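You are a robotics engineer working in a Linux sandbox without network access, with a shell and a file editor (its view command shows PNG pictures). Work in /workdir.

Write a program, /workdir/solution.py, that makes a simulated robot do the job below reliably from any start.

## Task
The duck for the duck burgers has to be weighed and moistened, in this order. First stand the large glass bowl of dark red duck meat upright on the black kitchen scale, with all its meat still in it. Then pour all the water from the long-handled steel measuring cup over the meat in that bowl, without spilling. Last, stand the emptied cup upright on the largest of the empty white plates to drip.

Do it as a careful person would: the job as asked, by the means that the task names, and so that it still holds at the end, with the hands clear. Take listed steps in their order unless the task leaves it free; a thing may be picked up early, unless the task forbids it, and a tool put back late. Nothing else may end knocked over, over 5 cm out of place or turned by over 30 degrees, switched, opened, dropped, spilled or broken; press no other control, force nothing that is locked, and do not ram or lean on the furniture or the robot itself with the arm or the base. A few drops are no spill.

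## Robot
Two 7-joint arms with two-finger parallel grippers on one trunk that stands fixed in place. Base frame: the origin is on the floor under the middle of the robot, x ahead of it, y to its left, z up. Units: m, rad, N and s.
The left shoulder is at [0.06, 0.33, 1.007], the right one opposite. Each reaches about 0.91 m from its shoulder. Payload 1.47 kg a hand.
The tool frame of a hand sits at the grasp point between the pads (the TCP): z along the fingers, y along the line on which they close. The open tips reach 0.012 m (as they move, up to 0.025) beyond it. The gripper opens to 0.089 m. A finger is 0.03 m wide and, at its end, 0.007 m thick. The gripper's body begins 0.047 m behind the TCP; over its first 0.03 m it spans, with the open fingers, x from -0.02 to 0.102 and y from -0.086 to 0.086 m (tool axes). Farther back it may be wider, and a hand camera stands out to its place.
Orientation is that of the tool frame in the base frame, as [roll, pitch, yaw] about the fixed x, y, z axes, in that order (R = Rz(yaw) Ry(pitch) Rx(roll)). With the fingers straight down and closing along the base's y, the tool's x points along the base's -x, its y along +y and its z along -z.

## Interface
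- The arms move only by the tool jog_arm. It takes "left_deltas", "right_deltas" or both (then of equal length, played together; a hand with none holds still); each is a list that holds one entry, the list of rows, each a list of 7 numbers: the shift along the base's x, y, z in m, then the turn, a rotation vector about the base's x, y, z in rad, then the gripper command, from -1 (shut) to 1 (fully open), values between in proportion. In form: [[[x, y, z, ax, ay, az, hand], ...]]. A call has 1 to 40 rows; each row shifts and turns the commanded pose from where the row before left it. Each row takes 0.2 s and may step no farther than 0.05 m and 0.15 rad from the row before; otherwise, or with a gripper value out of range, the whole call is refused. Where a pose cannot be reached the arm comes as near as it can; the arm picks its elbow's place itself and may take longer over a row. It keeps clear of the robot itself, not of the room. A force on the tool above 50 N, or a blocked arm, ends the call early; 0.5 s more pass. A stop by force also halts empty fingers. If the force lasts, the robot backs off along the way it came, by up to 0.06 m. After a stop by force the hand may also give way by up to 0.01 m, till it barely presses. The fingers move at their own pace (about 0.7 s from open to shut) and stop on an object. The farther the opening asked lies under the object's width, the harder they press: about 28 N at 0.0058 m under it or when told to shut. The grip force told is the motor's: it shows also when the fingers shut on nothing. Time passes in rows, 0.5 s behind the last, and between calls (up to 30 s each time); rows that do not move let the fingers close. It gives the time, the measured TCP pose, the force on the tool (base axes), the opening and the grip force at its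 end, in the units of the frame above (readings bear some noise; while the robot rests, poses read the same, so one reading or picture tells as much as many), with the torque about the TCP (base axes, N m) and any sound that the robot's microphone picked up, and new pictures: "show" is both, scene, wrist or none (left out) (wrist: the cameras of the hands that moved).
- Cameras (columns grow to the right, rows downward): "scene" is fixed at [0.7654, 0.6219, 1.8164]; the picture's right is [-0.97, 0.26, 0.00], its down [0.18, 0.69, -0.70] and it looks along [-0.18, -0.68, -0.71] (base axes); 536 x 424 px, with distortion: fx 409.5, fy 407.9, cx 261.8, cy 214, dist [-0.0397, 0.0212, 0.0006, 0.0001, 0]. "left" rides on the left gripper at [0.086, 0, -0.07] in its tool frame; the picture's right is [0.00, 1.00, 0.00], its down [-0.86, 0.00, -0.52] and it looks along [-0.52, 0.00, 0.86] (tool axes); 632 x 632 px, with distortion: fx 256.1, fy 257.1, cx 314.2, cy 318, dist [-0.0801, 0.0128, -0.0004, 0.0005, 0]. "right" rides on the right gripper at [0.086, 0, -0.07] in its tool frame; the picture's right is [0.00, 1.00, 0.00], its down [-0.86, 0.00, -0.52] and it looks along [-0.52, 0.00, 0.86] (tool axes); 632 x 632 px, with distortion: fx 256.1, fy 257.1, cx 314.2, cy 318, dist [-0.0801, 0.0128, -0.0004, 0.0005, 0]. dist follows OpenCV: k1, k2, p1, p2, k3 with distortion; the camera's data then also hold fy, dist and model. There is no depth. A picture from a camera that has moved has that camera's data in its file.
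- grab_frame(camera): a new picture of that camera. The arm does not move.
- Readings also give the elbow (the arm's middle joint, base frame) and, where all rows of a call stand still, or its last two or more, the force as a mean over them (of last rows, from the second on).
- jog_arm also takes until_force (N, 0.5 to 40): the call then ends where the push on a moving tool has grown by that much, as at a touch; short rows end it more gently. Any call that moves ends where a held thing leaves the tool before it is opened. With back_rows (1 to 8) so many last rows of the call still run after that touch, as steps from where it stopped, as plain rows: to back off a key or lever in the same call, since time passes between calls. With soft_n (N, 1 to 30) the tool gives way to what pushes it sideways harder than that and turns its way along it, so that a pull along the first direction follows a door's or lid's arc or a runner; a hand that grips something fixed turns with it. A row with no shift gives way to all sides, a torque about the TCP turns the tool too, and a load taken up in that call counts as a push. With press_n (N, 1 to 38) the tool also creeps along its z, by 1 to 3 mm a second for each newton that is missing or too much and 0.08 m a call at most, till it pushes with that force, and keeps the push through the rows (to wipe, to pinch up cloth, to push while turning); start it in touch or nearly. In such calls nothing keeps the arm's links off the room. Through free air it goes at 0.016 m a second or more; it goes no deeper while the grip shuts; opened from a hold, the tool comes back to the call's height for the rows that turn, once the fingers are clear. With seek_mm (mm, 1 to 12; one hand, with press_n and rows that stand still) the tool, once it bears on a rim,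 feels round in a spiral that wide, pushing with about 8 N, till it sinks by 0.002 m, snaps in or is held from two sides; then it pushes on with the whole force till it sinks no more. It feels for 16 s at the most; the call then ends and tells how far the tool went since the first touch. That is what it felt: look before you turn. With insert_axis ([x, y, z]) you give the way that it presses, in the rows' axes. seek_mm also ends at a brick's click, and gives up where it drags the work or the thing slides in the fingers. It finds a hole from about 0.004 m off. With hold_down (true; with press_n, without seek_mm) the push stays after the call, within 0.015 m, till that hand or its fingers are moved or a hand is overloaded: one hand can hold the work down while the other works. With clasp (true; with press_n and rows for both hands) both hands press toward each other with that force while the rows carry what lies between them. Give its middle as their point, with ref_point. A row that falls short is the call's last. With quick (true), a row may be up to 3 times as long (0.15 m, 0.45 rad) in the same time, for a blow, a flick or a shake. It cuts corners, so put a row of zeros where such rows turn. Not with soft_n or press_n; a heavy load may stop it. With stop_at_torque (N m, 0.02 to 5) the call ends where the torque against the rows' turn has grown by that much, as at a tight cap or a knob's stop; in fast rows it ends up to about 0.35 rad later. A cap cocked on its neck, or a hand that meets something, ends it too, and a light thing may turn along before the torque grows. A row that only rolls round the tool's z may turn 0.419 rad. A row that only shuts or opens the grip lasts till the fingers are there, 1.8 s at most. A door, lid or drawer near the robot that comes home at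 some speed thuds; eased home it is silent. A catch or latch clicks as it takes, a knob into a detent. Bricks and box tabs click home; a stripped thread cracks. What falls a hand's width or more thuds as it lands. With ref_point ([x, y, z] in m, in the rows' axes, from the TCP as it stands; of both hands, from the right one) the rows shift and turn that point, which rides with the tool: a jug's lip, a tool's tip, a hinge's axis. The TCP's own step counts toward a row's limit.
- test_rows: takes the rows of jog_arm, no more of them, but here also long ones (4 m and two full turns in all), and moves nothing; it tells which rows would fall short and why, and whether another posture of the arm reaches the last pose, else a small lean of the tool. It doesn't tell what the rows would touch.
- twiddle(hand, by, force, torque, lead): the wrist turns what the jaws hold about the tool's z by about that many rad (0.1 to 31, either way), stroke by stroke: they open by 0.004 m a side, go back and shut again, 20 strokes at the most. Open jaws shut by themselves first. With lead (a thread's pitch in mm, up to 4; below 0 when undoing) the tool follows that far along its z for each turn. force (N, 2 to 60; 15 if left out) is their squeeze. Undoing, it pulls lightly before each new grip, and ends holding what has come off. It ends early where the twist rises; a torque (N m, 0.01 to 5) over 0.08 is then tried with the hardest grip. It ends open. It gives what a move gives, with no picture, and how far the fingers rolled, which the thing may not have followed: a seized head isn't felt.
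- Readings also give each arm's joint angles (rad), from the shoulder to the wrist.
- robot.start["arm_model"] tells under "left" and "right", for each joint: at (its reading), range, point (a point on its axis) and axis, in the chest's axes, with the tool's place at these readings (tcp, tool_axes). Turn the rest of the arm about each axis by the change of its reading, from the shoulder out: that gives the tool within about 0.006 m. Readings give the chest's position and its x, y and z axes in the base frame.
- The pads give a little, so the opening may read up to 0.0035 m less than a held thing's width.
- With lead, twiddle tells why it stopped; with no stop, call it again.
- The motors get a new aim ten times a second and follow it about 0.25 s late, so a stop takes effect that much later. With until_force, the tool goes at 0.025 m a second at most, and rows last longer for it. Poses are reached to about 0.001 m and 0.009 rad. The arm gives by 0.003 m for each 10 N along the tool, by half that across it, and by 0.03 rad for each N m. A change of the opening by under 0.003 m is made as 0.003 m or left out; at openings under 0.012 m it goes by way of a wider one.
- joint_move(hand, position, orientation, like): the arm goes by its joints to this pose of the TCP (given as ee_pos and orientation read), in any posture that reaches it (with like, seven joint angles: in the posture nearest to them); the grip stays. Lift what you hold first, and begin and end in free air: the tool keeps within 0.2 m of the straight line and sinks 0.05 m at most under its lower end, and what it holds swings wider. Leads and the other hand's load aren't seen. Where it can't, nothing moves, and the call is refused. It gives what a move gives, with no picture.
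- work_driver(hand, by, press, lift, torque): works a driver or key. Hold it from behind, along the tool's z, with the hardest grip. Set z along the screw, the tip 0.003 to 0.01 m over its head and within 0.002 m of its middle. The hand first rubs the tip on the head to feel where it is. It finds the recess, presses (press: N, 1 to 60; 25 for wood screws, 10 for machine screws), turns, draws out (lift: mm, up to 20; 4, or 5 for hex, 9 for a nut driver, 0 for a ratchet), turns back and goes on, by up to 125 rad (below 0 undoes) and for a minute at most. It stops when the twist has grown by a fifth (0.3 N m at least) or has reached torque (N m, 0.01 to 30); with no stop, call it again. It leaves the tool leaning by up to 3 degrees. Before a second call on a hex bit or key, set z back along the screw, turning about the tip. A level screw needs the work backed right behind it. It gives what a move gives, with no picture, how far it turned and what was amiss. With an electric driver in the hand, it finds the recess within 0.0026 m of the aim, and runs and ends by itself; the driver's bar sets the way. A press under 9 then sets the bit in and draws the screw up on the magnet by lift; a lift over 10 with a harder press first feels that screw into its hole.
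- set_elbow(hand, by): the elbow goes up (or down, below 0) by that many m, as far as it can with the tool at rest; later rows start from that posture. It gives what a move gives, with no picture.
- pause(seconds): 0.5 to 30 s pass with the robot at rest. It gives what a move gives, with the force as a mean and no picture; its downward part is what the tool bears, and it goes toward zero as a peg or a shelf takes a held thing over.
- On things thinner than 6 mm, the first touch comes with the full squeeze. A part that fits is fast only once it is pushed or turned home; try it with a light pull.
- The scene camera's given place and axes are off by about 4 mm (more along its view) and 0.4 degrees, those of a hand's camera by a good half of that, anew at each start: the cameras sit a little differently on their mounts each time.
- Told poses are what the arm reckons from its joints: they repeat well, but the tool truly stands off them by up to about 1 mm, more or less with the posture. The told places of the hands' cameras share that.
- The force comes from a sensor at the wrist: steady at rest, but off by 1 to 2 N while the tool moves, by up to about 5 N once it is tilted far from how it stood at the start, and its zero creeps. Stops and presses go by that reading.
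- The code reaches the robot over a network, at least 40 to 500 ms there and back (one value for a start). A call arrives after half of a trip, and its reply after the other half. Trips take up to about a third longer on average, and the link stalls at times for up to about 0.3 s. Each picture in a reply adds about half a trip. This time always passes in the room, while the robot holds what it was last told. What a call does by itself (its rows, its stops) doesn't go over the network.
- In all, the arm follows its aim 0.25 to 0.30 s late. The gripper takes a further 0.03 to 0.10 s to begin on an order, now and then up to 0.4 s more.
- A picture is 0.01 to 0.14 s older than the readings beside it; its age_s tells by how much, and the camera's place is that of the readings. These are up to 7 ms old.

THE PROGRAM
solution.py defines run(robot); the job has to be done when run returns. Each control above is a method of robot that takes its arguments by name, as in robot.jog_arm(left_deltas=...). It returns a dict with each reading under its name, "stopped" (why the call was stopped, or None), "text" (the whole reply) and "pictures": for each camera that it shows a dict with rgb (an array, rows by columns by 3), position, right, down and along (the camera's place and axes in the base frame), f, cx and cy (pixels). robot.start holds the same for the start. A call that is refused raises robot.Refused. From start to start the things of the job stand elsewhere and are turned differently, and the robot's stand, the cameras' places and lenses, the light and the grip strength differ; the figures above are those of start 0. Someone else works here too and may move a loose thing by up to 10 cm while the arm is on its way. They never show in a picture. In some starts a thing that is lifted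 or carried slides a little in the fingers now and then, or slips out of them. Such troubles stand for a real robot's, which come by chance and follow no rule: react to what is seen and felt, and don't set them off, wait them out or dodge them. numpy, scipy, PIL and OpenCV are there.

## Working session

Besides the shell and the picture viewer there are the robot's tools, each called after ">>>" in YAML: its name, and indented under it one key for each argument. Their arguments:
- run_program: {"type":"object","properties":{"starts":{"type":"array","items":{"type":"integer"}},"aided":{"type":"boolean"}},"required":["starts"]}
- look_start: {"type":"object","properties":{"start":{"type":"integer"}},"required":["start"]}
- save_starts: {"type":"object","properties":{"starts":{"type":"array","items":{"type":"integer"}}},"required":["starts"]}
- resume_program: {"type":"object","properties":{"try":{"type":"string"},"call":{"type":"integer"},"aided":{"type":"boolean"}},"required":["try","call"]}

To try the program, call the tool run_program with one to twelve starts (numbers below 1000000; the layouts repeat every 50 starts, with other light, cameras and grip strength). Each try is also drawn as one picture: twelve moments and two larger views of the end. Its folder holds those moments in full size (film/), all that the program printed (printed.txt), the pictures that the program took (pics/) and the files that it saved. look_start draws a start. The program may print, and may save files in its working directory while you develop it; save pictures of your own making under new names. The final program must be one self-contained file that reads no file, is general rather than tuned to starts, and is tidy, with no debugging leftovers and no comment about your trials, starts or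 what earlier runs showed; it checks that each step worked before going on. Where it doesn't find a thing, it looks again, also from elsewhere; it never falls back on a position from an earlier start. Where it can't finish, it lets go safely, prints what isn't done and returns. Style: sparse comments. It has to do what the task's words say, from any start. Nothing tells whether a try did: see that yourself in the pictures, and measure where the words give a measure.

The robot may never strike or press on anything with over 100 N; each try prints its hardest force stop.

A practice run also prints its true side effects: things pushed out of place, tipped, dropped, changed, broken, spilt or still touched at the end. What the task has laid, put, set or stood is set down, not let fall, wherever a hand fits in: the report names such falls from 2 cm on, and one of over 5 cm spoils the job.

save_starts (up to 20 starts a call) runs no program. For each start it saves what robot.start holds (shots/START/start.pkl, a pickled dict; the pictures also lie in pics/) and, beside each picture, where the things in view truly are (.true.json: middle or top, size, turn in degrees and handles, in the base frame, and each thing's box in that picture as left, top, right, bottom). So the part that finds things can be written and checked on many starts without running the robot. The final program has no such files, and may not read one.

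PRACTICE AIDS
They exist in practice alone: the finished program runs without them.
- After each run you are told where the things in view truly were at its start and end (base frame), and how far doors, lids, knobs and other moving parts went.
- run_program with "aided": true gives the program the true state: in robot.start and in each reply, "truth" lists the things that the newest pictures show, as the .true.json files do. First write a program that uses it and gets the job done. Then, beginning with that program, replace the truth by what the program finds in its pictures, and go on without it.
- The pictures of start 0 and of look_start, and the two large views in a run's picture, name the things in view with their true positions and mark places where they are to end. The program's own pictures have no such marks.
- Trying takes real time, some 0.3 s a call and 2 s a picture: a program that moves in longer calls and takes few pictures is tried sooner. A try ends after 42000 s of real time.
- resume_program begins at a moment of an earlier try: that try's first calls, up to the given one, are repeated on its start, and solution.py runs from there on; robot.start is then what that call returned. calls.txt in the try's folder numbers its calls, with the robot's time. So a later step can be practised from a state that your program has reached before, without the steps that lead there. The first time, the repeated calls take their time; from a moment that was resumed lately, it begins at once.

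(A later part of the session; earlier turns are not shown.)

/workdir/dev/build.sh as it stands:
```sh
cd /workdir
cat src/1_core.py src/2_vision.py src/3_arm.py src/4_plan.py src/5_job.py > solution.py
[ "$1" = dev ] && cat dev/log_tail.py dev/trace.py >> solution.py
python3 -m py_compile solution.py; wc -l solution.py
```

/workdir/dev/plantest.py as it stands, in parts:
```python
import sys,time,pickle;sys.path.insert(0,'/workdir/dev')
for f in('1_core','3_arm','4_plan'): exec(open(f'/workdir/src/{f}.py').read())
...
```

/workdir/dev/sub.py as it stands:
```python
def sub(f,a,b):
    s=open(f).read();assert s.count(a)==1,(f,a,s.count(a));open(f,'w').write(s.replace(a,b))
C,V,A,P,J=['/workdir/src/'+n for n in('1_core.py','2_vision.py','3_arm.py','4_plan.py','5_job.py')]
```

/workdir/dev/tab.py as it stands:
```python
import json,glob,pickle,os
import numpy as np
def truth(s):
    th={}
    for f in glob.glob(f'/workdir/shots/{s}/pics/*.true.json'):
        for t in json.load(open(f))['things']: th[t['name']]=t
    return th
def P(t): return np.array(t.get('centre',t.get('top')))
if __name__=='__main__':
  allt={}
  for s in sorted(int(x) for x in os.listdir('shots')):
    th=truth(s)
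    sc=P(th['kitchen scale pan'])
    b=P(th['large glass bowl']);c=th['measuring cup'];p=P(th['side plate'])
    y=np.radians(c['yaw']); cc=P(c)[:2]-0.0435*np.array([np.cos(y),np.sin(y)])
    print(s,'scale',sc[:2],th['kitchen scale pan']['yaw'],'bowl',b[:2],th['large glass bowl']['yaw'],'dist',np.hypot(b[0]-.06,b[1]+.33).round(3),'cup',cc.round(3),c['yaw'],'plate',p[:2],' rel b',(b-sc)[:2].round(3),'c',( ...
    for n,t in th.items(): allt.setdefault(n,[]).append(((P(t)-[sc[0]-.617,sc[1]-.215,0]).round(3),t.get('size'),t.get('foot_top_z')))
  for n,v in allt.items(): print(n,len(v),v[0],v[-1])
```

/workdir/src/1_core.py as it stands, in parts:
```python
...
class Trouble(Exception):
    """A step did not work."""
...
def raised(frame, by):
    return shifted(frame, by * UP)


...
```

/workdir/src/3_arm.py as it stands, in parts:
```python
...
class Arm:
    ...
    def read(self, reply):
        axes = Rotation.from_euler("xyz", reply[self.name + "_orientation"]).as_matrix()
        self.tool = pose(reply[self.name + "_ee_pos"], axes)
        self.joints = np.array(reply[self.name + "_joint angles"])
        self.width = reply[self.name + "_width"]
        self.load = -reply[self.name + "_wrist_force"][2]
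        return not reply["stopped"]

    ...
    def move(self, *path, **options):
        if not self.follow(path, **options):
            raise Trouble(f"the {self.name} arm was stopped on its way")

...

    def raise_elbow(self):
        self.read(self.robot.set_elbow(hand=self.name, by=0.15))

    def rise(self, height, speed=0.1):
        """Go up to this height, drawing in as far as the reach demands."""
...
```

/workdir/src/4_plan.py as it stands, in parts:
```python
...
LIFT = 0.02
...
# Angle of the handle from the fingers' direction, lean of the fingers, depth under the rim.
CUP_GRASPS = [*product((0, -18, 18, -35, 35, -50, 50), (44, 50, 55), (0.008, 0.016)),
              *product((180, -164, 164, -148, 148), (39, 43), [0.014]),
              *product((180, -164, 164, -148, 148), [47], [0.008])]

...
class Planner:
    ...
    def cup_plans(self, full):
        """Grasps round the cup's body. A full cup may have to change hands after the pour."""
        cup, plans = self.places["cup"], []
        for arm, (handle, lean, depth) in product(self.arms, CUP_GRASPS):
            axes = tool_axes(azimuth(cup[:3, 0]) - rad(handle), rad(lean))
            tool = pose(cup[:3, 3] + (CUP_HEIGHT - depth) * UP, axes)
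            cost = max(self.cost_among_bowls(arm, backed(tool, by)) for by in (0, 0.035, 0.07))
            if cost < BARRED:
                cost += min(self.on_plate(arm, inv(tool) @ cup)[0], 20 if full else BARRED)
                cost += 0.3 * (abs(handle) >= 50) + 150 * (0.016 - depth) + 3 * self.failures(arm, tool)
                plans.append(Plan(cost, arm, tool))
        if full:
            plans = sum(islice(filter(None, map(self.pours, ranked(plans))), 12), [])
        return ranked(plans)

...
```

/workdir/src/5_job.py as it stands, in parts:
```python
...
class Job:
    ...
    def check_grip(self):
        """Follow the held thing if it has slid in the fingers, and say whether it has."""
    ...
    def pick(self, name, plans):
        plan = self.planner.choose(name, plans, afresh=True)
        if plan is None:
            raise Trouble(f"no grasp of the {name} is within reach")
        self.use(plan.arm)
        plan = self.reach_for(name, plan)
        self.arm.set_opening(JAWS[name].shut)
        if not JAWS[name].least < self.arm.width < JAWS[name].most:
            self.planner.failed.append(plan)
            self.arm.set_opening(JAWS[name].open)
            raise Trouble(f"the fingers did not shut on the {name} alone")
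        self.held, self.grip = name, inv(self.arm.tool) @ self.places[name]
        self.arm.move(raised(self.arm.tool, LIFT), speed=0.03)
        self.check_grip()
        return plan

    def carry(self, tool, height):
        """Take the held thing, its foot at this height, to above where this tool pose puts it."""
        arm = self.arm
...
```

```bash
cd /workdir && for d in $(grep -l "held thing left" runs/*/printed.txt); do echo "== $d"; grep -v "^  pic\|^  see\|^  test" $d | grep -B7 -m1 "held thing left" | sed 's/ q\[[^]]*\] e[0-9.]*//' | cut -c1-200; done
```

```text
== runs/008_start8/printed.txt
  17.1 set_e r p[0.873 -0.321 1.046] w0.0301 g0.1 f[-0.8 1.6 1.7]
  20.9 jog_a r p[0.912 -0.324 1.0] w0.0301 g0.0 f[-0.8 1.8 1.5]
  22.2 pause r p[0.912 -0.324 1.0] w0.0301 g0.1 f[-0.8 1.7 1.7]
  23.6 jog_a r p[0.912 -0.324 1.0] w0.0077 g27.8 f[0.8 0.9 1.6] |bowl[0.94 -0.256 0.968] t0 in[-41, -58, 38]
  25.2 jog_a r p[0.912 -0.324 1.018] w0.0077 g27.6 f[-0.8 2.1 -3.3] |bowl[0.938 -0.257 0.982] t3 in[-44, -55, 39]
  26.3 pause r p[0.912 -0.324 1.018] w0.0077 g28.3 f[-0.7 2.0 -3.3]
weight bowl 5.0 0.0077
  28.0 jog_a r p[0.902 -0.324 1.082] w0.0 g22.8 f[-0.5 1.9 1.7] |bowl[0.915 -0.306 0.968] t0 in[-84, 19, 78] STOP stopped in row 5 (right hand): the held thing left the tool; the commanded pose is now
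== runs/009_start8/printed.txt
  56.9 jog_a r p[0.583 0.037 0.979] w0.0887 g0.1 f[-0.5 -0.2 1.4]
  58.2 pause r p[0.583 0.036 0.979] w0.0887 g0.1 f[-0.4 0.1 1.3]
  59.6 jog_a r p[0.583 0.036 0.979] w0.0787 g28.3 f[-0.3 -0.7 2.1] |cup[0.571 -0.005 0.956] t0 in[-42, 22, -12]
  61.2 jog_a r p[0.582 0.037 0.996] w0.0787 g27.7 f[-0.4 -0.1 0.4] |cup[0.571 -0.005 0.973] t0 in[-42, 22, -11]
  62.3 pause r p[0.582 0.037 0.997] w0.0787 g28.1 f[-0.4 0.0 0.3] |cup[0.571 -0.005 0.974] t0 in[-42, 22, -12]
weight cup 1.0 0.0787
can True
  64.1 jog_a r p[0.582 0.037 1.094] w0.0601 g0.0 f[-0.7 0.0 1.5] |cup[0.585 0.005 0.957] t22 STOP stopped in row 6 (right hand): the held thing left the tool; the commanded pose is now the measured on
== runs/010_start15/printed.txt
  57.5 jog_a r p[0.643 0.006 0.968] w0.0888 g0.1 f[-0.1 0.2 0.2]
  58.8 pause r p[0.643 0.006 0.968] w0.0888 g0.1 f[-0.1 0.2 0.2]
  60.1 jog_a r p[0.644 0.006 0.969] w0.0792 g22.6 f[0.8 -0.1 1.1] |cup[0.612 -0.025 0.956] t0 in[-40, 11, -20]
  61.7 jog_a r p[0.644 0.006 0.986] w0.0792 g23.2 f[0.0 0.2 -1.4] |cup[0.613 -0.025 0.973] t1 in[-40, 12, -19]
  62.8 pause r p[0.644 0.006 0.986] w0.0792 g22.5 f[0.1 0.2 -1.4]
weight cup 1.5999999999999999 0.0792
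can True
  64.7 jog_a r p[0.644 0.006 1.084] w0.06 g0.0 f[0.1 0.1 -0.1] |cup[0.668 -0.003 0.958] t5 STOP stopped in row 6 (right hand): the held thing left the tool; the commanded pose is now the measured one
== runs/011_start15/printed.txt
  65.6 jog_a r p[0.644 0.006 1.003] w0.0792 g22.8 f[0.2 0.3 -1.5] |cup[0.613 -0.025 0.99] t1 in[-40, 12, -20]
  66.3 jog_a r p[0.644 0.006 1.011] w0.0792 g23.2 f[-0.1 0.2 -1.5] |cup[0.613 -0.025 0.998] t1 in[-40, 12, -20]
  67.1 jog_a r p[0.644 0.006 1.018] w0.0792 g23.0 f[0.1 0.1 -1.5] |cup[0.613 -0.025 1.005] t1 in[-40, 12, -20]
  67.9 jog_a r p[0.644 0.006 1.027] w0.0792 g22.8 f[0.2 0.2 -1.6] |cup[0.612 -0.025 1.013] t1 in[-41, 11, -20]
  68.7 jog_a r p[0.644 0.006 1.034] w0.0792 g22.4 f[0.1 0.1 -1.7] |cup[0.612 -0.025 1.021] t1 in[-40, 11, -20]
  69.5 jog_a r p[0.644 0.006 1.042] w0.0792 g22.6 f[0.0 0.1 -1.4] |cup[0.613 -0.025 1.029] t1 in[-40, 12, -19]
  70.2 jog_a r p[0.644 0.006 1.05] w0.0792 g23.4 f[0.0 -0.1 -1.8] |cup[0.613 -0.025 1.037] t1 in[-40, 12, -20]
  71.5 jog_a r p[0.644 0.007 1.059] w0.06 g0.1 f[0.1 0.2 -0.2] |cup[0.671 -0.052 0.956] t7 STOP stopped in row 1 (right hand): the held thing left the tool; the commanded pose is now the measured one
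== runs/012_start25/printed.txt
  76.5 jog_a l p[0.447 -0.033 1.03] w0.0888 g0.0 f[-0.4 1.7 0.6]
  78.2 set_e l p[0.447 -0.033 1.03] w0.0888 g0.1 f[-0.4 1.8 0.5]
  82.5 jog_a l p[0.466 -0.07 0.967] w0.0888 g0.0 f[-0.1 1.5 0.6]
  inhand cup 1mm 0deg
  84.4 jog_a l p[0.466 -0.07 0.968] w0.0788 g27.8 f[0.4 2.2 1.8] |cup[0.462 -0.025 0.956] t0 in[-37, -22, -18]
  86.1 jog_a l p[0.466 -0.07 0.988] w0.0788 g28.0 f[-0.2 1.8 -1.2] |cup[0.462 -0.025 0.976] t0 in[-37, -23, -18]
  inhand cup 2mm 0deg
  90.3 jog_a l p[0.466 -0.07 1.103] w0.06 g0.0 f[-0.2 1.8 0.1] |cup[0.455 -0.047 0.956] t5 STOP stopped in row 11 (left hand): the held thing left the tool; the commanded pose is now the measured one 
== runs/015_start35/printed.txt
  97.2 set_e l p[0.651 -0.092 1.03] w0.0888 g0.1 f[-0.2 0.6 0.7]
  101.5 jog_a l p[0.68 -0.109 0.968] w0.0888 g0.1 f[-0.3 0.5 0.2]
  inhand cup 1mm 0deg
  103.3 jog_a l p[0.679 -0.109 0.968] w0.0784 g27.8 f[-0.8 0.7 0.6] |cup[0.663 -0.072 0.956] t0 in[-33, -22, -15]
  104.9 jog_a l p[0.68 -0.109 0.988] w0.0784 g27.9 f[-0.5 -0.1 -1.5] |cup[0.663 -0.072 0.975] t0 in[-34, -22, -14]
  inhand cup 1mm 0deg
  109.1 jog_a l p[0.68 -0.11 1.103] w0.0784 g28.0 f[-0.6 0.3 -1.2] |cup[0.663 -0.072 1.09] t0 in[-34, -22, -14]
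  111.8 jog_a l p[0.618 0.065 1.103] w0.0599 g0.0 f[-0.6 0.4 -0.4] |bowl[0.621 0.164 0.986] t0 |cup[0.659 0.002 0.953] t15 STOP stopped in row 11 (left hand): the held thing left the tool; the command
== runs/015_start39/printed.txt
  87.5 set_e r p[0.478 0.068 1.03] w0.0888 g0.2 f[-0.1 0.2 0.2]
  91.9 jog_a r p[0.508 0.085 0.968] w0.0888 g0.1 f[-0.1 0.1 0.0]
  inhand cup 2mm 1deg
  93.7 jog_a r p[0.508 0.085 0.968] w0.0789 g20.8 f[0.3 0.4 0.4] |cup[0.468 0.087 0.956] t0 in[-32, -23, -14]
  95.5 jog_a r p[0.509 0.084 0.988] w0.0789 g20.9 f[-0.3 0.4 -1.5] |cup[0.469 0.086 0.976] t0 in[-33, -22, -13]
  inhand cup 1mm 1deg
  99.7 jog_a r p[0.509 0.085 1.103] w0.0789 g21.2 f[-0.2 0.2 -1.5] |cup[0.469 0.087 1.091] t0 in[-32, -23, -14]
  102.0 jog_a r p[0.467 0.219 1.103] w0.06 g0.0 f[-0.5 -0.1 -0.2] |bowl[0.467 0.276 0.986] t0 |cup[0.443 0.099 0.951] t31 STOP stopped in row 9 (right hand): the held thing left the tool; the commande
== runs/017_start46/printed.txt
  88.0 jog_a r p[0.446 0.032 0.966] w0.0888 g0.0 f[-0.7 -0.2 0.7]
  inhand cup 5mm 1deg
  89.8 jog_a r p[0.446 0.032 0.967] w0.0775 g27.9 f[-0.5 -0.6 1.4] |cup[0.479 0.06 0.956] t0 in[24, -1, 38]
  91.5 jog_a r p[0.445 0.032 0.987] w0.0785 g28.1 f[-0.8 -0.4 -0.6] |cup[0.479 0.057 0.961] t0 in[12, 2, 48]
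  inhand cup 11mm 1deg
NOTE slid
  94.2 jog_a r p[0.441 0.08 0.987] w0.0785 g28.2 f[-0.7 -0.6 -0.7] |cup[0.474 0.106 0.961] t0 in[12, 3, 48]
  96.5 jog_a r p[0.441 0.081 1.109] w0.06 g0.1 f[-0.9 -0.2 0.8] |cup[0.407 0.114 0.959] t1 STOP stopped in row 9 (right hand): the held thing left the tool; the commanded pose is now the measured one
== runs/017_start49/printed.txt
  101.1 jog_a l p[0.62 -0.012 0.966] w0.0888 g0.0 f[0.4 -0.7 0.3]
  inhand cup 3mm 0deg
  103.1 jog_a l p[0.62 -0.012 0.967] w0.0776 g28.0 f[-0.2 -0.2 0.9] |cup[0.603 -0.048 0.956] t0 in[7, 32, 26]
  104.7 jog_a l p[0.62 -0.011 0.987] w0.0784 g27.2 f[-0.4 -0.9 1.0] |cup[0.604 -0.054 0.956] t0 in[-4, 33, 43]
  inhand cup 23mm 4deg
NOTE slid
  107.2 jog_a l p[0.619 0.01 0.987] w0.0784 g27.5 f[0.5 -0.2 0.5] |cup[0.609 -0.035 0.956] t0 in[-4, 33, 44]
  108.7 jog_a l p[0.618 0.008 1.045] w0.0599 g0.1 f[0.2 -0.8 0.6] |cup[0.606 -0.033 0.956] t0 STOP stopped in row 5 (left hand): the held thing left the tool; the commanded pose is now the measured on
```

```bash
cd /workdir && cat > dev/slides.py <<'E'
import sys,re,numpy as np,glob
for d in sorted(glob.glob('runs/0*')):
    last={};out=[]
    try: L=open(d+'/printed.txt').read().split('\n')
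    except: continue
    for l in L:
        g=re.search(r' g([0-9.]+) f',l)
        if g and float(g.group(1))<3: 
            if last and 'held thing left' in l: out.append(f"{l.split()[0]} OUT")
            last={}
        for m in re.finditer(r'\|(\w+)\[([^\]]*)\] t(\S+)(?: in\[([^\]]*)\])?',l):
            n=m.group(1)
            if m.group(4) and n in('cup','bowl'):
                v=np.array(m.group(4).split(','),float);w=float(re.search(r' w([0-9.]+)',l).group(1))
                if np.linalg.norm(v)<110 and (n=='cup')==(w>.05):
                    if n in last and np.linalg.norm(v-last[n][0])>3.5: out.append(f"{n}+{float(l.split()[0])-last[n][1]:.0f}s d{(v-last[n][0]).astype(int).tolist()} t{m.group(3)} z{m.group(2).split()[-1]}")
                    last[n]=(v,last[n][1] if n in last else float(l.split()[0]))
    if out: print(d[5:],'; '.join(out))
E
python3 dev/slides.py
```

```text
008_start2 bowl+2s d[-2, 3, 1] t3 z0.982; cup+37s d[2, 1, -8] t5 z1.069
008_start4 bowl+2s d[-3, -1, 2] t3 z0.982
008_start8 bowl+2s d[-3, 3, 1] t3 z0.982
009_start10 bowl+2s d[-2, -3, 2] t3 z0.982
009_start11 bowl+3s d[-4, -3, -2] t5 z0.984
009_start12 bowl+2s d[-2, -3, 2] t3 z0.982; bowl+3s d[-3, 0, -2] t4 z0.981
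009_start5 bowl+2s d[-3, -3, 1] t3 z0.982
009_start6 bowl+2s d[-2, -3, 2] t3 z0.981
009_start7 bowl+2s d[-2, -3, 1] t3 z0.983; bowl+4s d[-3, 0, -2] t5 z1.043; cup+2s d[-14, 1, 12] t0 z0.956
009_start8 bowl+2s d[-3, 3, 1] t3 z0.982; 64.1 OUT; cup+41s d[0, -4, -1] t2 z1.066
009_start9 bowl+2s d[-2, -3, 1] t3 z0.983; cup+21s d[-2, -3, 1] t49 z1.077
010_start14 cup+20s d[-2, -4, 2] t48 z1.085
010_start15 64.7 OUT
010_start18 cup+38s d[5, -2, 4] t1 z1.066
010_start19 bowl+10s d[-3, 0, 2] t1 z1.044
010_start7 cup+2s d[-15, 1, 9] t0 z0.956
010_start8 bowl+9s d[-6, -1, 0] t3 z1.045; bowl+14s d[-5, -1, -1] t6 z0.989
011_start15 71.5 OUT
012_start21 bowl+9s d[-1, -1, 4] t1 z1.051
012_start25 bowl+4s d[-2, 0, 3] t1 z1.05; bowl+10s d[-4, 0, 2] t2 z1.047; 90.3 OUT
013_start17 bowl+4s d[-5, 0, 12] t3 z1.043
013_start21 cup+6s d[-3, -3, -1] t1 z1.09
013_start23 bowl+15s d[-1, 0, 5] t2 z1.048
013_start24 bowl+3s d[-3, -1, 12] t2 z1.045
014_start32 bowl+21s d[0, 1, 5] t2 z1.014; cup+21s d[-1, -3, 2] t48 z1.087
015_start35 111.8 OUT
015_start36 bowl+12s d[-1, -1, 6] t2 z1.05; bowl+18s d[-4, 0, -1] t1 z1.048; cup+69s d[3, 1, -2] t3 z0.999
015_start38 bowl+5s d[-12, 13, 12] t15 z1.032; bowl+11s d[10, -14, -3] t2 z1.048; cup+25s d[4, 0, -1] t78 z1.074; cup+31s d[12, -1, -5] t102 z1.081; cup+41s d[5, 1, -3] t48 z1.065
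015_start39 bowl+17s d[-1, -1, 5] t1 z1.013; 102.0 OUT
015_start40 bowl+11s d[-4, 2, 10] t3 z1.044
016_start43 cup+10s d[-3, -4, -3] t1 z1.091; cup+14s d[-4, 1, 2] t18 z1.073
017_start46 bowl+4s d[-4, 0, 1] t2 z1.05; bowl+10s d[-5, 0, 2] t3 z1.045; cup+2s d[-12, 3, 10] t0 z0.961; 96.5 OUT; cup+40s d[4, -2, -2] t48 z1.065
017_start49 cup+2s d[-11, 1, 17] t0 z0.956; 108.7 OUT
```

```bash
cd /workdir && for d in runs/009_start7 runs/010_start7; do echo == $d; grep -v "^  pic\|^  see\|^  test" $d/printed.txt | sed 's/ q\[[^]]*\] e[0-9.]*//' | grep -A14 -m1 "w0.07[0-9]* g2" | cut -c1-170; done
python3 - <<'E'
import glob,re
for d in sorted(glob.glob('/workdir/runs/0*')):
    try: L=open(d+'/printed.txt').read().split('\n')
    except: continue
    held=False;o=[]
    for l in L:
        m=re.search(r' w([0-9.]+) g([0-9.]+) f',l)
        if not m: continue
        w,g=map(float,m.groups())
        h=g>10 and .07<w<.085
        if h and not held:
            i=re.search(r'\|cup\S+ \S+ \S+ t\S+ in(\[[^\]]*\])',l);o.append(f"\n{d[14:]} g{g:.0f} {i.group(1) if i else ''} ");lw=None
        if h and (lw is None or abs(w-lw)>.00025): o.append(f'{w*1000:.1f} ');lw=w
        held=h
    print(''.join(o),end='')
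E
```

```text
== runs/009_start7
  59.4 jog_a r p[0.545 -0.06 0.974] w0.0775 g27.8 f[-1.7 -1.7 0.6] |cup[0.554 -0.016 0.956] t0 in[11, -1, 47]
  61.0 jog_a r p[0.545 -0.06 0.993] w0.078 g27.9 f[-1.9 -1.8 1.0] |cup[0.556 -0.015 0.956] t0 in[-3, 0, 59]
  62.0 pause r p[0.545 -0.06 0.993] w0.078 g27.6 f[-1.7 -0.9 2.6]
weight cup -3.4000000000000004 0.078
can True
  64.0 jog_a r p[0.546 -0.06 1.088] w0.078 g27.8 f[-1.2 -1.3 -1.9] |cup[0.556 -0.015 1.051] t0 in[-4, 0, 59]
  69.0 jog_a r p[0.58 0.231 1.087] w0.078 g27.8 f[0.1 -0.6 -0.8] |cup[0.619 0.254 1.05] t0 in[-4, -1, 58]
  71.9 jog_a r p[0.587 0.239 1.084] w0.078 g27.4 f[-0.1 -0.5 -1.1] |bowl[0.61 0.213 0.986] t0 in[-48, 58, 72] |cup[0.621 0.26 1.042] t20 in[-4, 0, 58]
  78.0 jog_a r p[0.605 0.241 1.085] w0.078 g27.5 f[0.0 -0.2 -0.7] |cup[0.64 0.265 1.045] t50 in[-5, 0, 58]
  83.5 jog_a r p[0.615 0.224 1.093] w0.078 g27.8 f[-0.3 -0.1 -0.4] |cup[0.658 0.254 1.065] t80 in[-5, 1, 59]
  87.5 jog_a r p[0.612 0.204 1.103] w0.078 g27.6 f[-0.5 -0.5 0.1] |cup[0.66 0.237 1.096] t110 in[-6, 0, 59]
  90.2 pause r p[0.612 0.204 1.103] w0.078 g28.0 f[-0.6 -0.6 0.4]
  96.2 jog_a r p[0.581 0.232 1.083] w0.078 g27.3 f[0.4 -0.2 -0.4] |cup[0.62 0.254 1.046] t0 in[-4, 0, 58]
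  101.0 jog_a r p[0.851 -0.051 1.084] w0.078 g27.9 f[-0.3 -0.1 -0.2] |bowl[0.684 0.087 0.983] t54 in[-146, -187, -32] |cup[0.894 -0.035 1.046] t1 in[-4, -1, 59]
  103.7 jog_a r p[0.851 -0.052 0.999] w0.078 g28.1 f[0.4 -0.2 1.7] |cup[0.894 -0.036 0.962] t0 in[-4, -1, 58]
== runs/010_start7
  63.7 jog_a r p[0.544 -0.059 0.966] w0.0775 g28.1 f[-1.0 -0.7 0.1] |cup[0.554 -0.016 0.956] t0 in[20, 0, 41]
  65.3 jog_a r p[0.545 -0.059 0.984] w0.078 g28.2 f[-1.4 -1.1 -0.7] |cup[0.555 -0.019 0.956] t0 in[5, 1, 50]
  66.3 pause r p[0.545 -0.059 0.984] w0.078 g27.5 f[-1.3 -0.6 0.2]
weight cup -1.0 0.078
can True
  68.3 jog_a r p[0.545 -0.06 1.081] w0.078 g27.8 f[-1.0 -1.4 -2.2] |cup[0.555 -0.02 1.053] t0 in[5, 1, 50]
  73.5 jog_a r p[0.579 0.228 1.08] w0.078 g27.8 f[-0.3 -0.5 -1.2] |cup[0.608 0.256 1.051] t0 in[4, 0, 49]
  76.5 jog_a r p[0.582 0.239 1.076] w0.078 g28.0 f[-0.3 -0.4 -1.4] |cup[0.61 0.263 1.043] t20 in[4, 1, 49]
  82.8 jog_a r p[0.602 0.25 1.081] w0.078 g27.9 f[-0.4 -0.8 -1.5] |cup[0.631 0.273 1.047] t50 in[4, 1, 50]
  88.3 jog_a r p[0.616 0.237 1.093] w0.0775 g27.4 f[-0.6 -0.7 -0.7] |cup[0.65 0.263 1.068] t77 in[6, 1, 49]
  92.2 jog_a r p[0.618 0.216 1.106] w0.0775 g27.7 f[-0.6 -1.0 -0.5] |cup[0.655 0.247 1.095] t107 in[5, 2, 49]
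  94.8 pause r p[0.618 0.216 1.106] w0.0775 g28.2 f[-0.5 -0.8 -0.4] |cup[0.655 0.247 1.096] t107 in[5, 1, 49]
  101.0 jog_a r p[0.58 0.227 1.075] w0.0775 g28.5 f[0.8 -1.2 0.9] |cup[0.61 0.256 1.049] t3 in[7, 0, 49]
  105.9 jog_a r p[0.842 -0.053 1.075] w0.0775 g28.1 f[0.0 0.0 -0.2] |bowl[0.616 0.208 0.986] t0 in[-149, -322, -38] |cup[0.881 -0.039 1.049] t2 in[7, 0, 49]
  108.5 jog_a r p[0.852 -0.05 0.991] w0.0775 g27.8 f[0.3 -0.1 0.3] |cup[0.891 -0.037 0.964] t3 in[6, 0, 49]

008_start1 g28  79.2 78.8 
008_start2 g28  77.5 77.2 
008_start4 g28  79.1 
009_start10 g28  77.7 
009_start11 g23 [-42, -22, -11] 79.2 78.3 
009_start12 g28 [-42, -22, -12] 78.7 
009_start5 g24 [-41, 22, -12] 78.9 
009_start6 g28 [10, 14, 45] 79.2 
009_start7 g28 [11, -1, 47] 77.5 78.0 
009_start8 g28 [-42, 22, -12] 78.7 
009_start8 g28  79.0 78.7 77.5 
009_start9 g28 [-45, -11, -15] 79.2 78.8 78.1 
010_start13 g28  79.2 
010_start14 g26 [-38, -11, -20] 79.1 78.4 77.7 
010_start15 g23 [-40, 11, -20] 79.2 
010_start15 g23  78.7 78.0 77.5 
010_start16 g28  78.9 78.4 77.5 
010_start18 g25  79.2 77.5 
010_start19 g28 [-35, 22, -16] 78.9 77.9 77.5 
010_start7 g28 [20, 0, 41] 77.5 78.0 77.5 
010_start8 g28 [-39, 22, -16] 78.7 78.4 77.5 
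011_start15 g23 [-40, 12, -20] 79.2 
012_start20 g27  79.2 
012_start21 g28 [-36, 23, -16] 78.7 78.1 77.4 
012_start25 g28 [-37, -22, -18] 78.8 
012_start25 g28 [-37, -21, -18] 78.4 77.6 77.2 
013_start17 g28 [20, -1, 40] 77.5 77.2 
013_start21 g28 [-35, 23, -15] 78.7 78.1 77.4 77.1 
013_start22 g28 [-34, 23, -14] 78.8 
013_start23 g28 [-34, 22, -14] 78.9 78.0 
013_start24 g28 [18, 1, 39] 77.5 77.2 
014_start26 g28 [20, 15, 39] 78.7 
014_start27 g28 [23, -15, 36] 78.8 
014_start28 g28  77.6 
014_start29 g26 [-36, 11, -16] 79.2 
014_start30 g28 [19, 25, 32] 79.2 
014_start32 g28  79.3 
014_start33 g23 [-36, 22, -16] 78.4 78.0 
014_start34 g28 [20, 14, 39] 78.8 77.9 
015_start35 g28 [-33, -22, -15] 78.4 
015_start35 g27 [-38, -1, -20] 77.6 77.3 
015_start36 g28  77.6 77.2 
015_start37 g25 [17, 14, 37] 78.8 
015_start37 g25 [22, 12, 36] 79.2 
015_start38 g28 [18, 1, 38] 77.5 77.2 76.9 76.6 
015_start39 g21 [-32, -23, -14] 78.9 
015_start39 g22 [-37, 12, -17] 79.2 78.9 
015_start40 g23 [20, -1, 39] 77.7 77.3 
015_start41 g26  79.3 
015_start42 g28 [18, 13, 38] 79.2 
015_start42 g28 [19, 13, 39] 78.8 
016_start37 g26 [18, 13, 37] 79.2 
016_start37 g25 [18, 12, 38] 79.2 
016_start42 g28 [16, 24, 35] 79.2 
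016_start43 g28 [20, -14, 33] 78.8 77.2 
016_start44 g26  78.8 78.5 
017_start37 g25 [22, 13, 36] 79.2 
017_start42 g28 [15, 24, 34] 79.2 
017_start45 g28  79.2 
017_start46 g28 [24, -1, 38] 77.5 78.5 
017_start46 g28 [23, -15, 37] 78.5 77.5 
017_start47 g26 [-37, -12, -17] 79.2 
017_start48 g28  79.0 
017_start49 g28 [7, 32, 26] 77.6 78.4 
017_start49 g28 [8, 32, 27] 77.6 
```

```bash
cd /workdir && cat dev/plantest.py && python3 - <<'E'
import sys; sys.path.insert(0,'/workdir/dev')
from sub import *
sub(P,'''CUP_GRASPS = [*product((0, -18, 18, -35, 35, -50, 50), (44, 50, 55), (0.008, 0.016)),
              *product((180, -164, 164, -148, 148), (39, 43), [0.014]),
              *product((180, -164, 164, -148, 148), [47], [0.008])]''','''CUP_GRASPS = [*product((-13, 13, -39, 39), (44, 50, 55), (0.008, 0.016)),
              *product((-167, 167), (39, 43), [0.014]), *product((-167, 167), [47], [0.008]),
              *product((-142, 142), [39], [0.012]), *product((-142, 142), [43], [0.008])]''')
E
sh dev/build.sh dev; OMP_NUM_THREADS=1 python3 dev/plantest.py
```

```text
import sys,time,pickle;sys.path.insert(0,'/workdir/dev')
for f in('1_core','3_arm','4_plan'): exec(open(f'/workdir/src/{f}.py').read())
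from tab import truth,P
from multiprocessing import Pool
class Rb: pass
def one(s):
    rb=Rb();rb.start=pickle.load(open(f'/workdir/shots/{s}/start.pkl','rb'));th=truth(s)
    arms=[Arm(rb,'right'),Arm(rb,'left')]
    b=th['large glass bowl'];bowl=upright(*P(b)[:2],COUNTER);pan=upright(*P(th['kitchen scale pan']))
    c=th['measuring cup'];y=rad(c['yaw']);cup=upright(*(P(c)-.0435*heading(y))[:2],COUNTER,y);plate=upright(*P(th['side plate'])[:2],COUNTER)
    e=circle(1,0,30)*[.034,.018,0];meat=apply(upright(*P(b),rad(b['yaw'])),np.vstack([e+[0,k*.034,0] for k in(-1,0,1)]))[:,:2]
    pl=Planner(arms,dict(bowl=bowl,cup=cup,plate=plate,scale=shifted(pan,[.018,0,-.018]),herbs=shifted(pan,[.018,-.465,-.018])))
    t=time.time();ps=pl.bowl_plans(meat,arms[0]);p=pl.choose('bowl',ps,True)
    o=f"{s} bowl {ps[0].cost:.1f}>{p.cost:.1f}{p.arm.name[0]} {time.time()-t:.1f}s | "
    pl.places['bowl']=pan
    t=time.time();ps=pl.cup_plans(True);p=pl.choose('cup',ps,True)
    if p is None: return o+'NONE'
    az=azimuth(p.grasp[:3,2]);r=pl.route('cup',p)
    o+=f"{ps[0].cost:.1f}(+{2*ps[0].arm.strain(pl.route('cup',ps[0]),True):.1f})>{p.cost:.1f}({2*p.arm.strain(r,True):.1f}){p.arm.name[0]} phi{np.degrees(wrap(y-az)):.0f} th{np.degrees(np.arccos(-p.grasp[2,2])):.0f} d{(.982-p.grasp[2,3])*1000:.0f} lip{np.degrees(wrap(p.lip+y-az)):.0f} as{np.degrees(p.toward-p.arm.bearing(pan)):.0f} low{apart(r[2],r[3]):.2f} {time.time()-t:.0f}s"
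    return o
if __name__=='__main__':
    for o in Pool(4).map(one,range(50)): print(o)
1159 solution.py
0 bowl 0.8>0.8r 0.4s | 2.7(+0.0)>2.7(0.0)r phi13 th50 d16 lip-62 as-15 low0.01 2s
1 bowl 0.4>0.4r 0.5s | 2.5(+0.0)>2.5(0.0)l phi13 th44 d16 lip-45 as30 low0.03 2s
2 bowl 0.8>0.8r 0.5s | 2.3(+233.6)>2.4(0.0)r phi13 th44 d16 lip-45 as0 low0.05 2s
3 bowl 0.8>0.8r 0.2s | 3.2(+236.0)>3.5(0.0)l phi167 th43 d14 lip45 as0 low0.02 1s
4 bowl 0.5>0.5r 0.6s | 2.8(+0.5)>2.9(0.0)l phi-13 th44 d16 lip-62 as45 low0.05 2s
5 bowl 0.4>0.4r 0.5s | 2.4(+0.0)>2.4(0.0)r phi-167 th43 d14 lip45 as0 low0.07 2s
6 bowl 0.8>0.8r 0.4s | 2.5(+229.0)>2.7(0.0)l phi39 th50 d16 lip-45 as15 low0.01 2s
7 bowl 0.8>0.8r 0.2s | 2.7(+0.0)>2.7(0.0)r phi13 th50 d16 lip-62 as-15 low0.05 1s
8 bowl 1.3>1.3r 0.4s | 3.7(+0.0)>3.7(0.0)l phi-39 th44 d16 lip45 as0 low0.00 2s
9 bowl 0.8>0.8r 0.4s | 3.0(+0.0)>3.0(0.0)r phi167 th43 d14 lip-62 as0 low0.04 2s
10 bowl 0.7>0.7r 0.4s | 2.3(+0.1)>2.3(0.1)r phi-13 th44 d16 lip45 as-30 low0.02 1s
11 bowl 1.3>1.3r 0.2s | 2.6(+233.2)>2.7(0.0)l phi167 th43 d14 lip45 as0 low0.07 2s
12 bowl 0.8>0.8r 0.3s | 3.0(+233.7)>3.2(0.0)l phi167 th43 d14 lip45 as0 low0.06 2s
13 bowl 0.8>0.8r 0.4s | 3.2(+233.8)>3.4(0.0)l phi167 th43 d14 lip45 as0 low0.12 2s
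14 bowl 1.4>1.4r 0.3s | 2.7(+232.9)>2.9(0.0)l phi167 th43 d14 lip45 as0 low0.01 2s
15 bowl 0.8>0.8r 0.3s | 3.4(+0.0)>3.4(0.0)r phi-167 th43 d14 lip-62 as0 low0.02 2s
16 bowl 0.9>0.9r 0.2s | 4.5(+0.0)>4.5(0.0)r phi-167 th47 d8 lip62 as-15 low0.00 1s
17 bowl 0.8>0.8r 0.3s | 2.5(+443.0)>2.8(0.0)l phi39 th50 d16 lip-45 as15 low0.06 2s
18 bowl 0.7>0.7r 0.3s | 2.4(+229.7)>2.7(0.0)l phi-39 th50 d16 lip45 as0 low0.05 1s
19 bowl 0.7>0.7r 0.2s | 3.9(+0.2)>4.0(0.0)r phi-167 th43 d14 lip-45 as15 low0.00 1s
20 bowl 0.8>0.8r 0.3s | 3.2(+232.6)>3.4(0.1)l phi167 th43 d14 lip45 as0 low0.03 2s
21 bowl 1.2>1.2r 0.2s | 3.4(+232.3)>3.8(0.0)r phi-167 th43 d14 lip45 as-15 low0.14 2s
22 bowl 0.7>0.7r 0.1s | 3.7(+205.9)>3.7(0.1)r phi-167 th43 d14 lip-45 as15 low0.00 1s
23 bowl 0.7>0.7r 0.3s | 2.7(+204.2)>2.8(0.0)r phi-167 th43 d14 lip-45 as15 low0.08 1s
24 bowl 0.8>0.8r 0.2s | 2.4(+0.1)>2.5(0.1)r phi13 th50 d16 lip-62 as-15 low0.11 1s
25 bowl 0.4>0.4r 0.4s | 2.8(+0.7)>2.9(0.0)l phi167 th43 d14 lip-45 as45 low0.13 1s
26 bowl 0.7>0.7r 0.3s | 2.5(+0.0)>2.5(0.0)r phi-13 th44 d16 lip45 as-30 low0.07 1s
27 bowl 0.5>0.5r 0.4s | 2.7(+0.0)>2.7(0.0)l phi13 th44 d16 lip-45 as30 low0.00 1s
28 bowl 0.8>0.8r 0.2s | 2.4(+0.0)>2.4(0.0)l phi-39 th44 d16 lip45 as0 low0.01 2s
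29 bowl 0.8>0.8r 0.2s | 2.7(+232.1)>3.0(0.2)l phi-167 th43 d14 lip45 as0 low0.07 2s
30 bowl 0.7>0.7r 0.2s | 4.2(+0.1)>4.2(0.0)r phi-167 th43 d14 lip-45 as15 low0.00 1s
31 bowl 1.3>1.3r 0.2s | 2.7(+233.0)>3.0(0.1)l phi-167 th43 d14 lip45 as0 low0.05 1s
32 bowl 0.7>0.7r 0.2s | 2.5(+0.1)>2.6(0.0)r phi167 th43 d14 lip45 as0 low0.02 1s
33 bowl 1.2>1.2r 0.2s | 2.9(+0.1)>3.0(0.1)l phi-142 th39 d12 lip45 as0 low0.08 2s
34 bowl 0.8>0.8r 0.2s | 2.4(+229.4)>2.6(0.0)l phi-13 th50 d16 lip45 as0 low0.00 2s
35 bowl 0.7>0.7r 0.2s | 3.2(+231.6)>3.7(0.0)l phi167 th43 d14 lip-45 as45 low0.08 2s
36 bowl 0.9>0.9r 0.2s | 2.4(+0.0)>2.4(0.0)l phi13 th50 d16 lip-62 as30 low0.13 1s
37 bowl 1.6>1.6r 0.2s | 2.2(+0.0)>2.2(0.0)l phi-13 th44 d16 lip45 as0 low0.00 1s
38 bowl 0.8>0.8r 0.3s | 2.6(+0.0)>2.6(0.0)r phi13 th50 d16 lip-62 as-15 low0.00 1s
39 bowl 0.4>0.4r 0.3s | 2.5(+1.0)>2.5(0.0)r phi167 th43 d14 lip-45 as0 low0.00 2s
40 bowl 0.8>0.8r 0.2s | 2.4(+229.2)>2.6(0.0)r phi-13 th50 d16 lip-62 as0 low0.00 2s
41 bowl 0.9>0.9r 0.2s | 4.0(+234.0)>4.1(0.1)l phi-167 th43 d14 lip45 as0 low0.00 2s
42 bowl 0.9>0.9r 0.2s | 2.1(+0.0)>2.1(0.0)l phi-39 th50 d16 lip45 as0 low0.04 1s
43 bowl 0.7>0.7r 0.4s | 2.6(+0.7)>2.9(0.2)r phi13 th50 d16 lip-62 as-15 low0.07 2s
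44 bowl 1.3>1.3r 0.2s | 2.9(+0.0)>2.9(0.0)l phi-39 th44 d16 lip45 as0 low0.01 2s
45 bowl 0.9>0.9r 0.2s | 2.4(+0.0)>2.4(0.0)l phi13 th50 d16 lip-62 as30 low0.08 2s
46 bowl 0.4>0.4r 0.3s | 2.4(+232.3)>2.4(0.0)r phi-13 th44 d16 lip45 as0 low0.05 2s
47 bowl 0.4>0.4r 0.3s | 2.6(+204.1)>2.8(0.0)l phi167 th43 d14 lip-45 as30 low0.10 2s
48 bowl 1.5>1.5r 0.2s | 2.6(+0.0)>2.6(0.0)r phi167 th43 d14 lip45 as-15 low0.07 1s
49 bowl 0.8>0.8r 0.1s | 3.0(+0.0)>3.0(0.0)l phi-39 th44 d16 lip45 as0 low0.00 1s
```

```bash
cd /workdir && python3 - <<'E'
import sys; sys.path.insert(0,'/workdir/dev')
from sub import *
sub(J,'''        self.arm.move(raised(self.arm.tool, LIFT), speed=0.03)
        self.check_grip()
        return plan
''','''        self.arm.move(raised(self.arm.tool, LIFT), speed=0.03)
        if self.check_grip() and len(self.planner.failed) < 3:
            self.planner.failed.append(plan)
            raise Trouble(f"the {name} slid in the fingers as it was lifted")
        return plan
''')
sub(A,'''    def raise_elbow(self):
        self.read(self.robot.set_elbow(hand=self.name, by=0.15))

''','')
sub(P,'''cost += 0.3 * (abs(handle) >= 50) + 150''','''cost += 0.3 * (abs(handle) > 90) + 150''')
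E
sh dev/build.sh dev
```

```text
1158 solution.py
```

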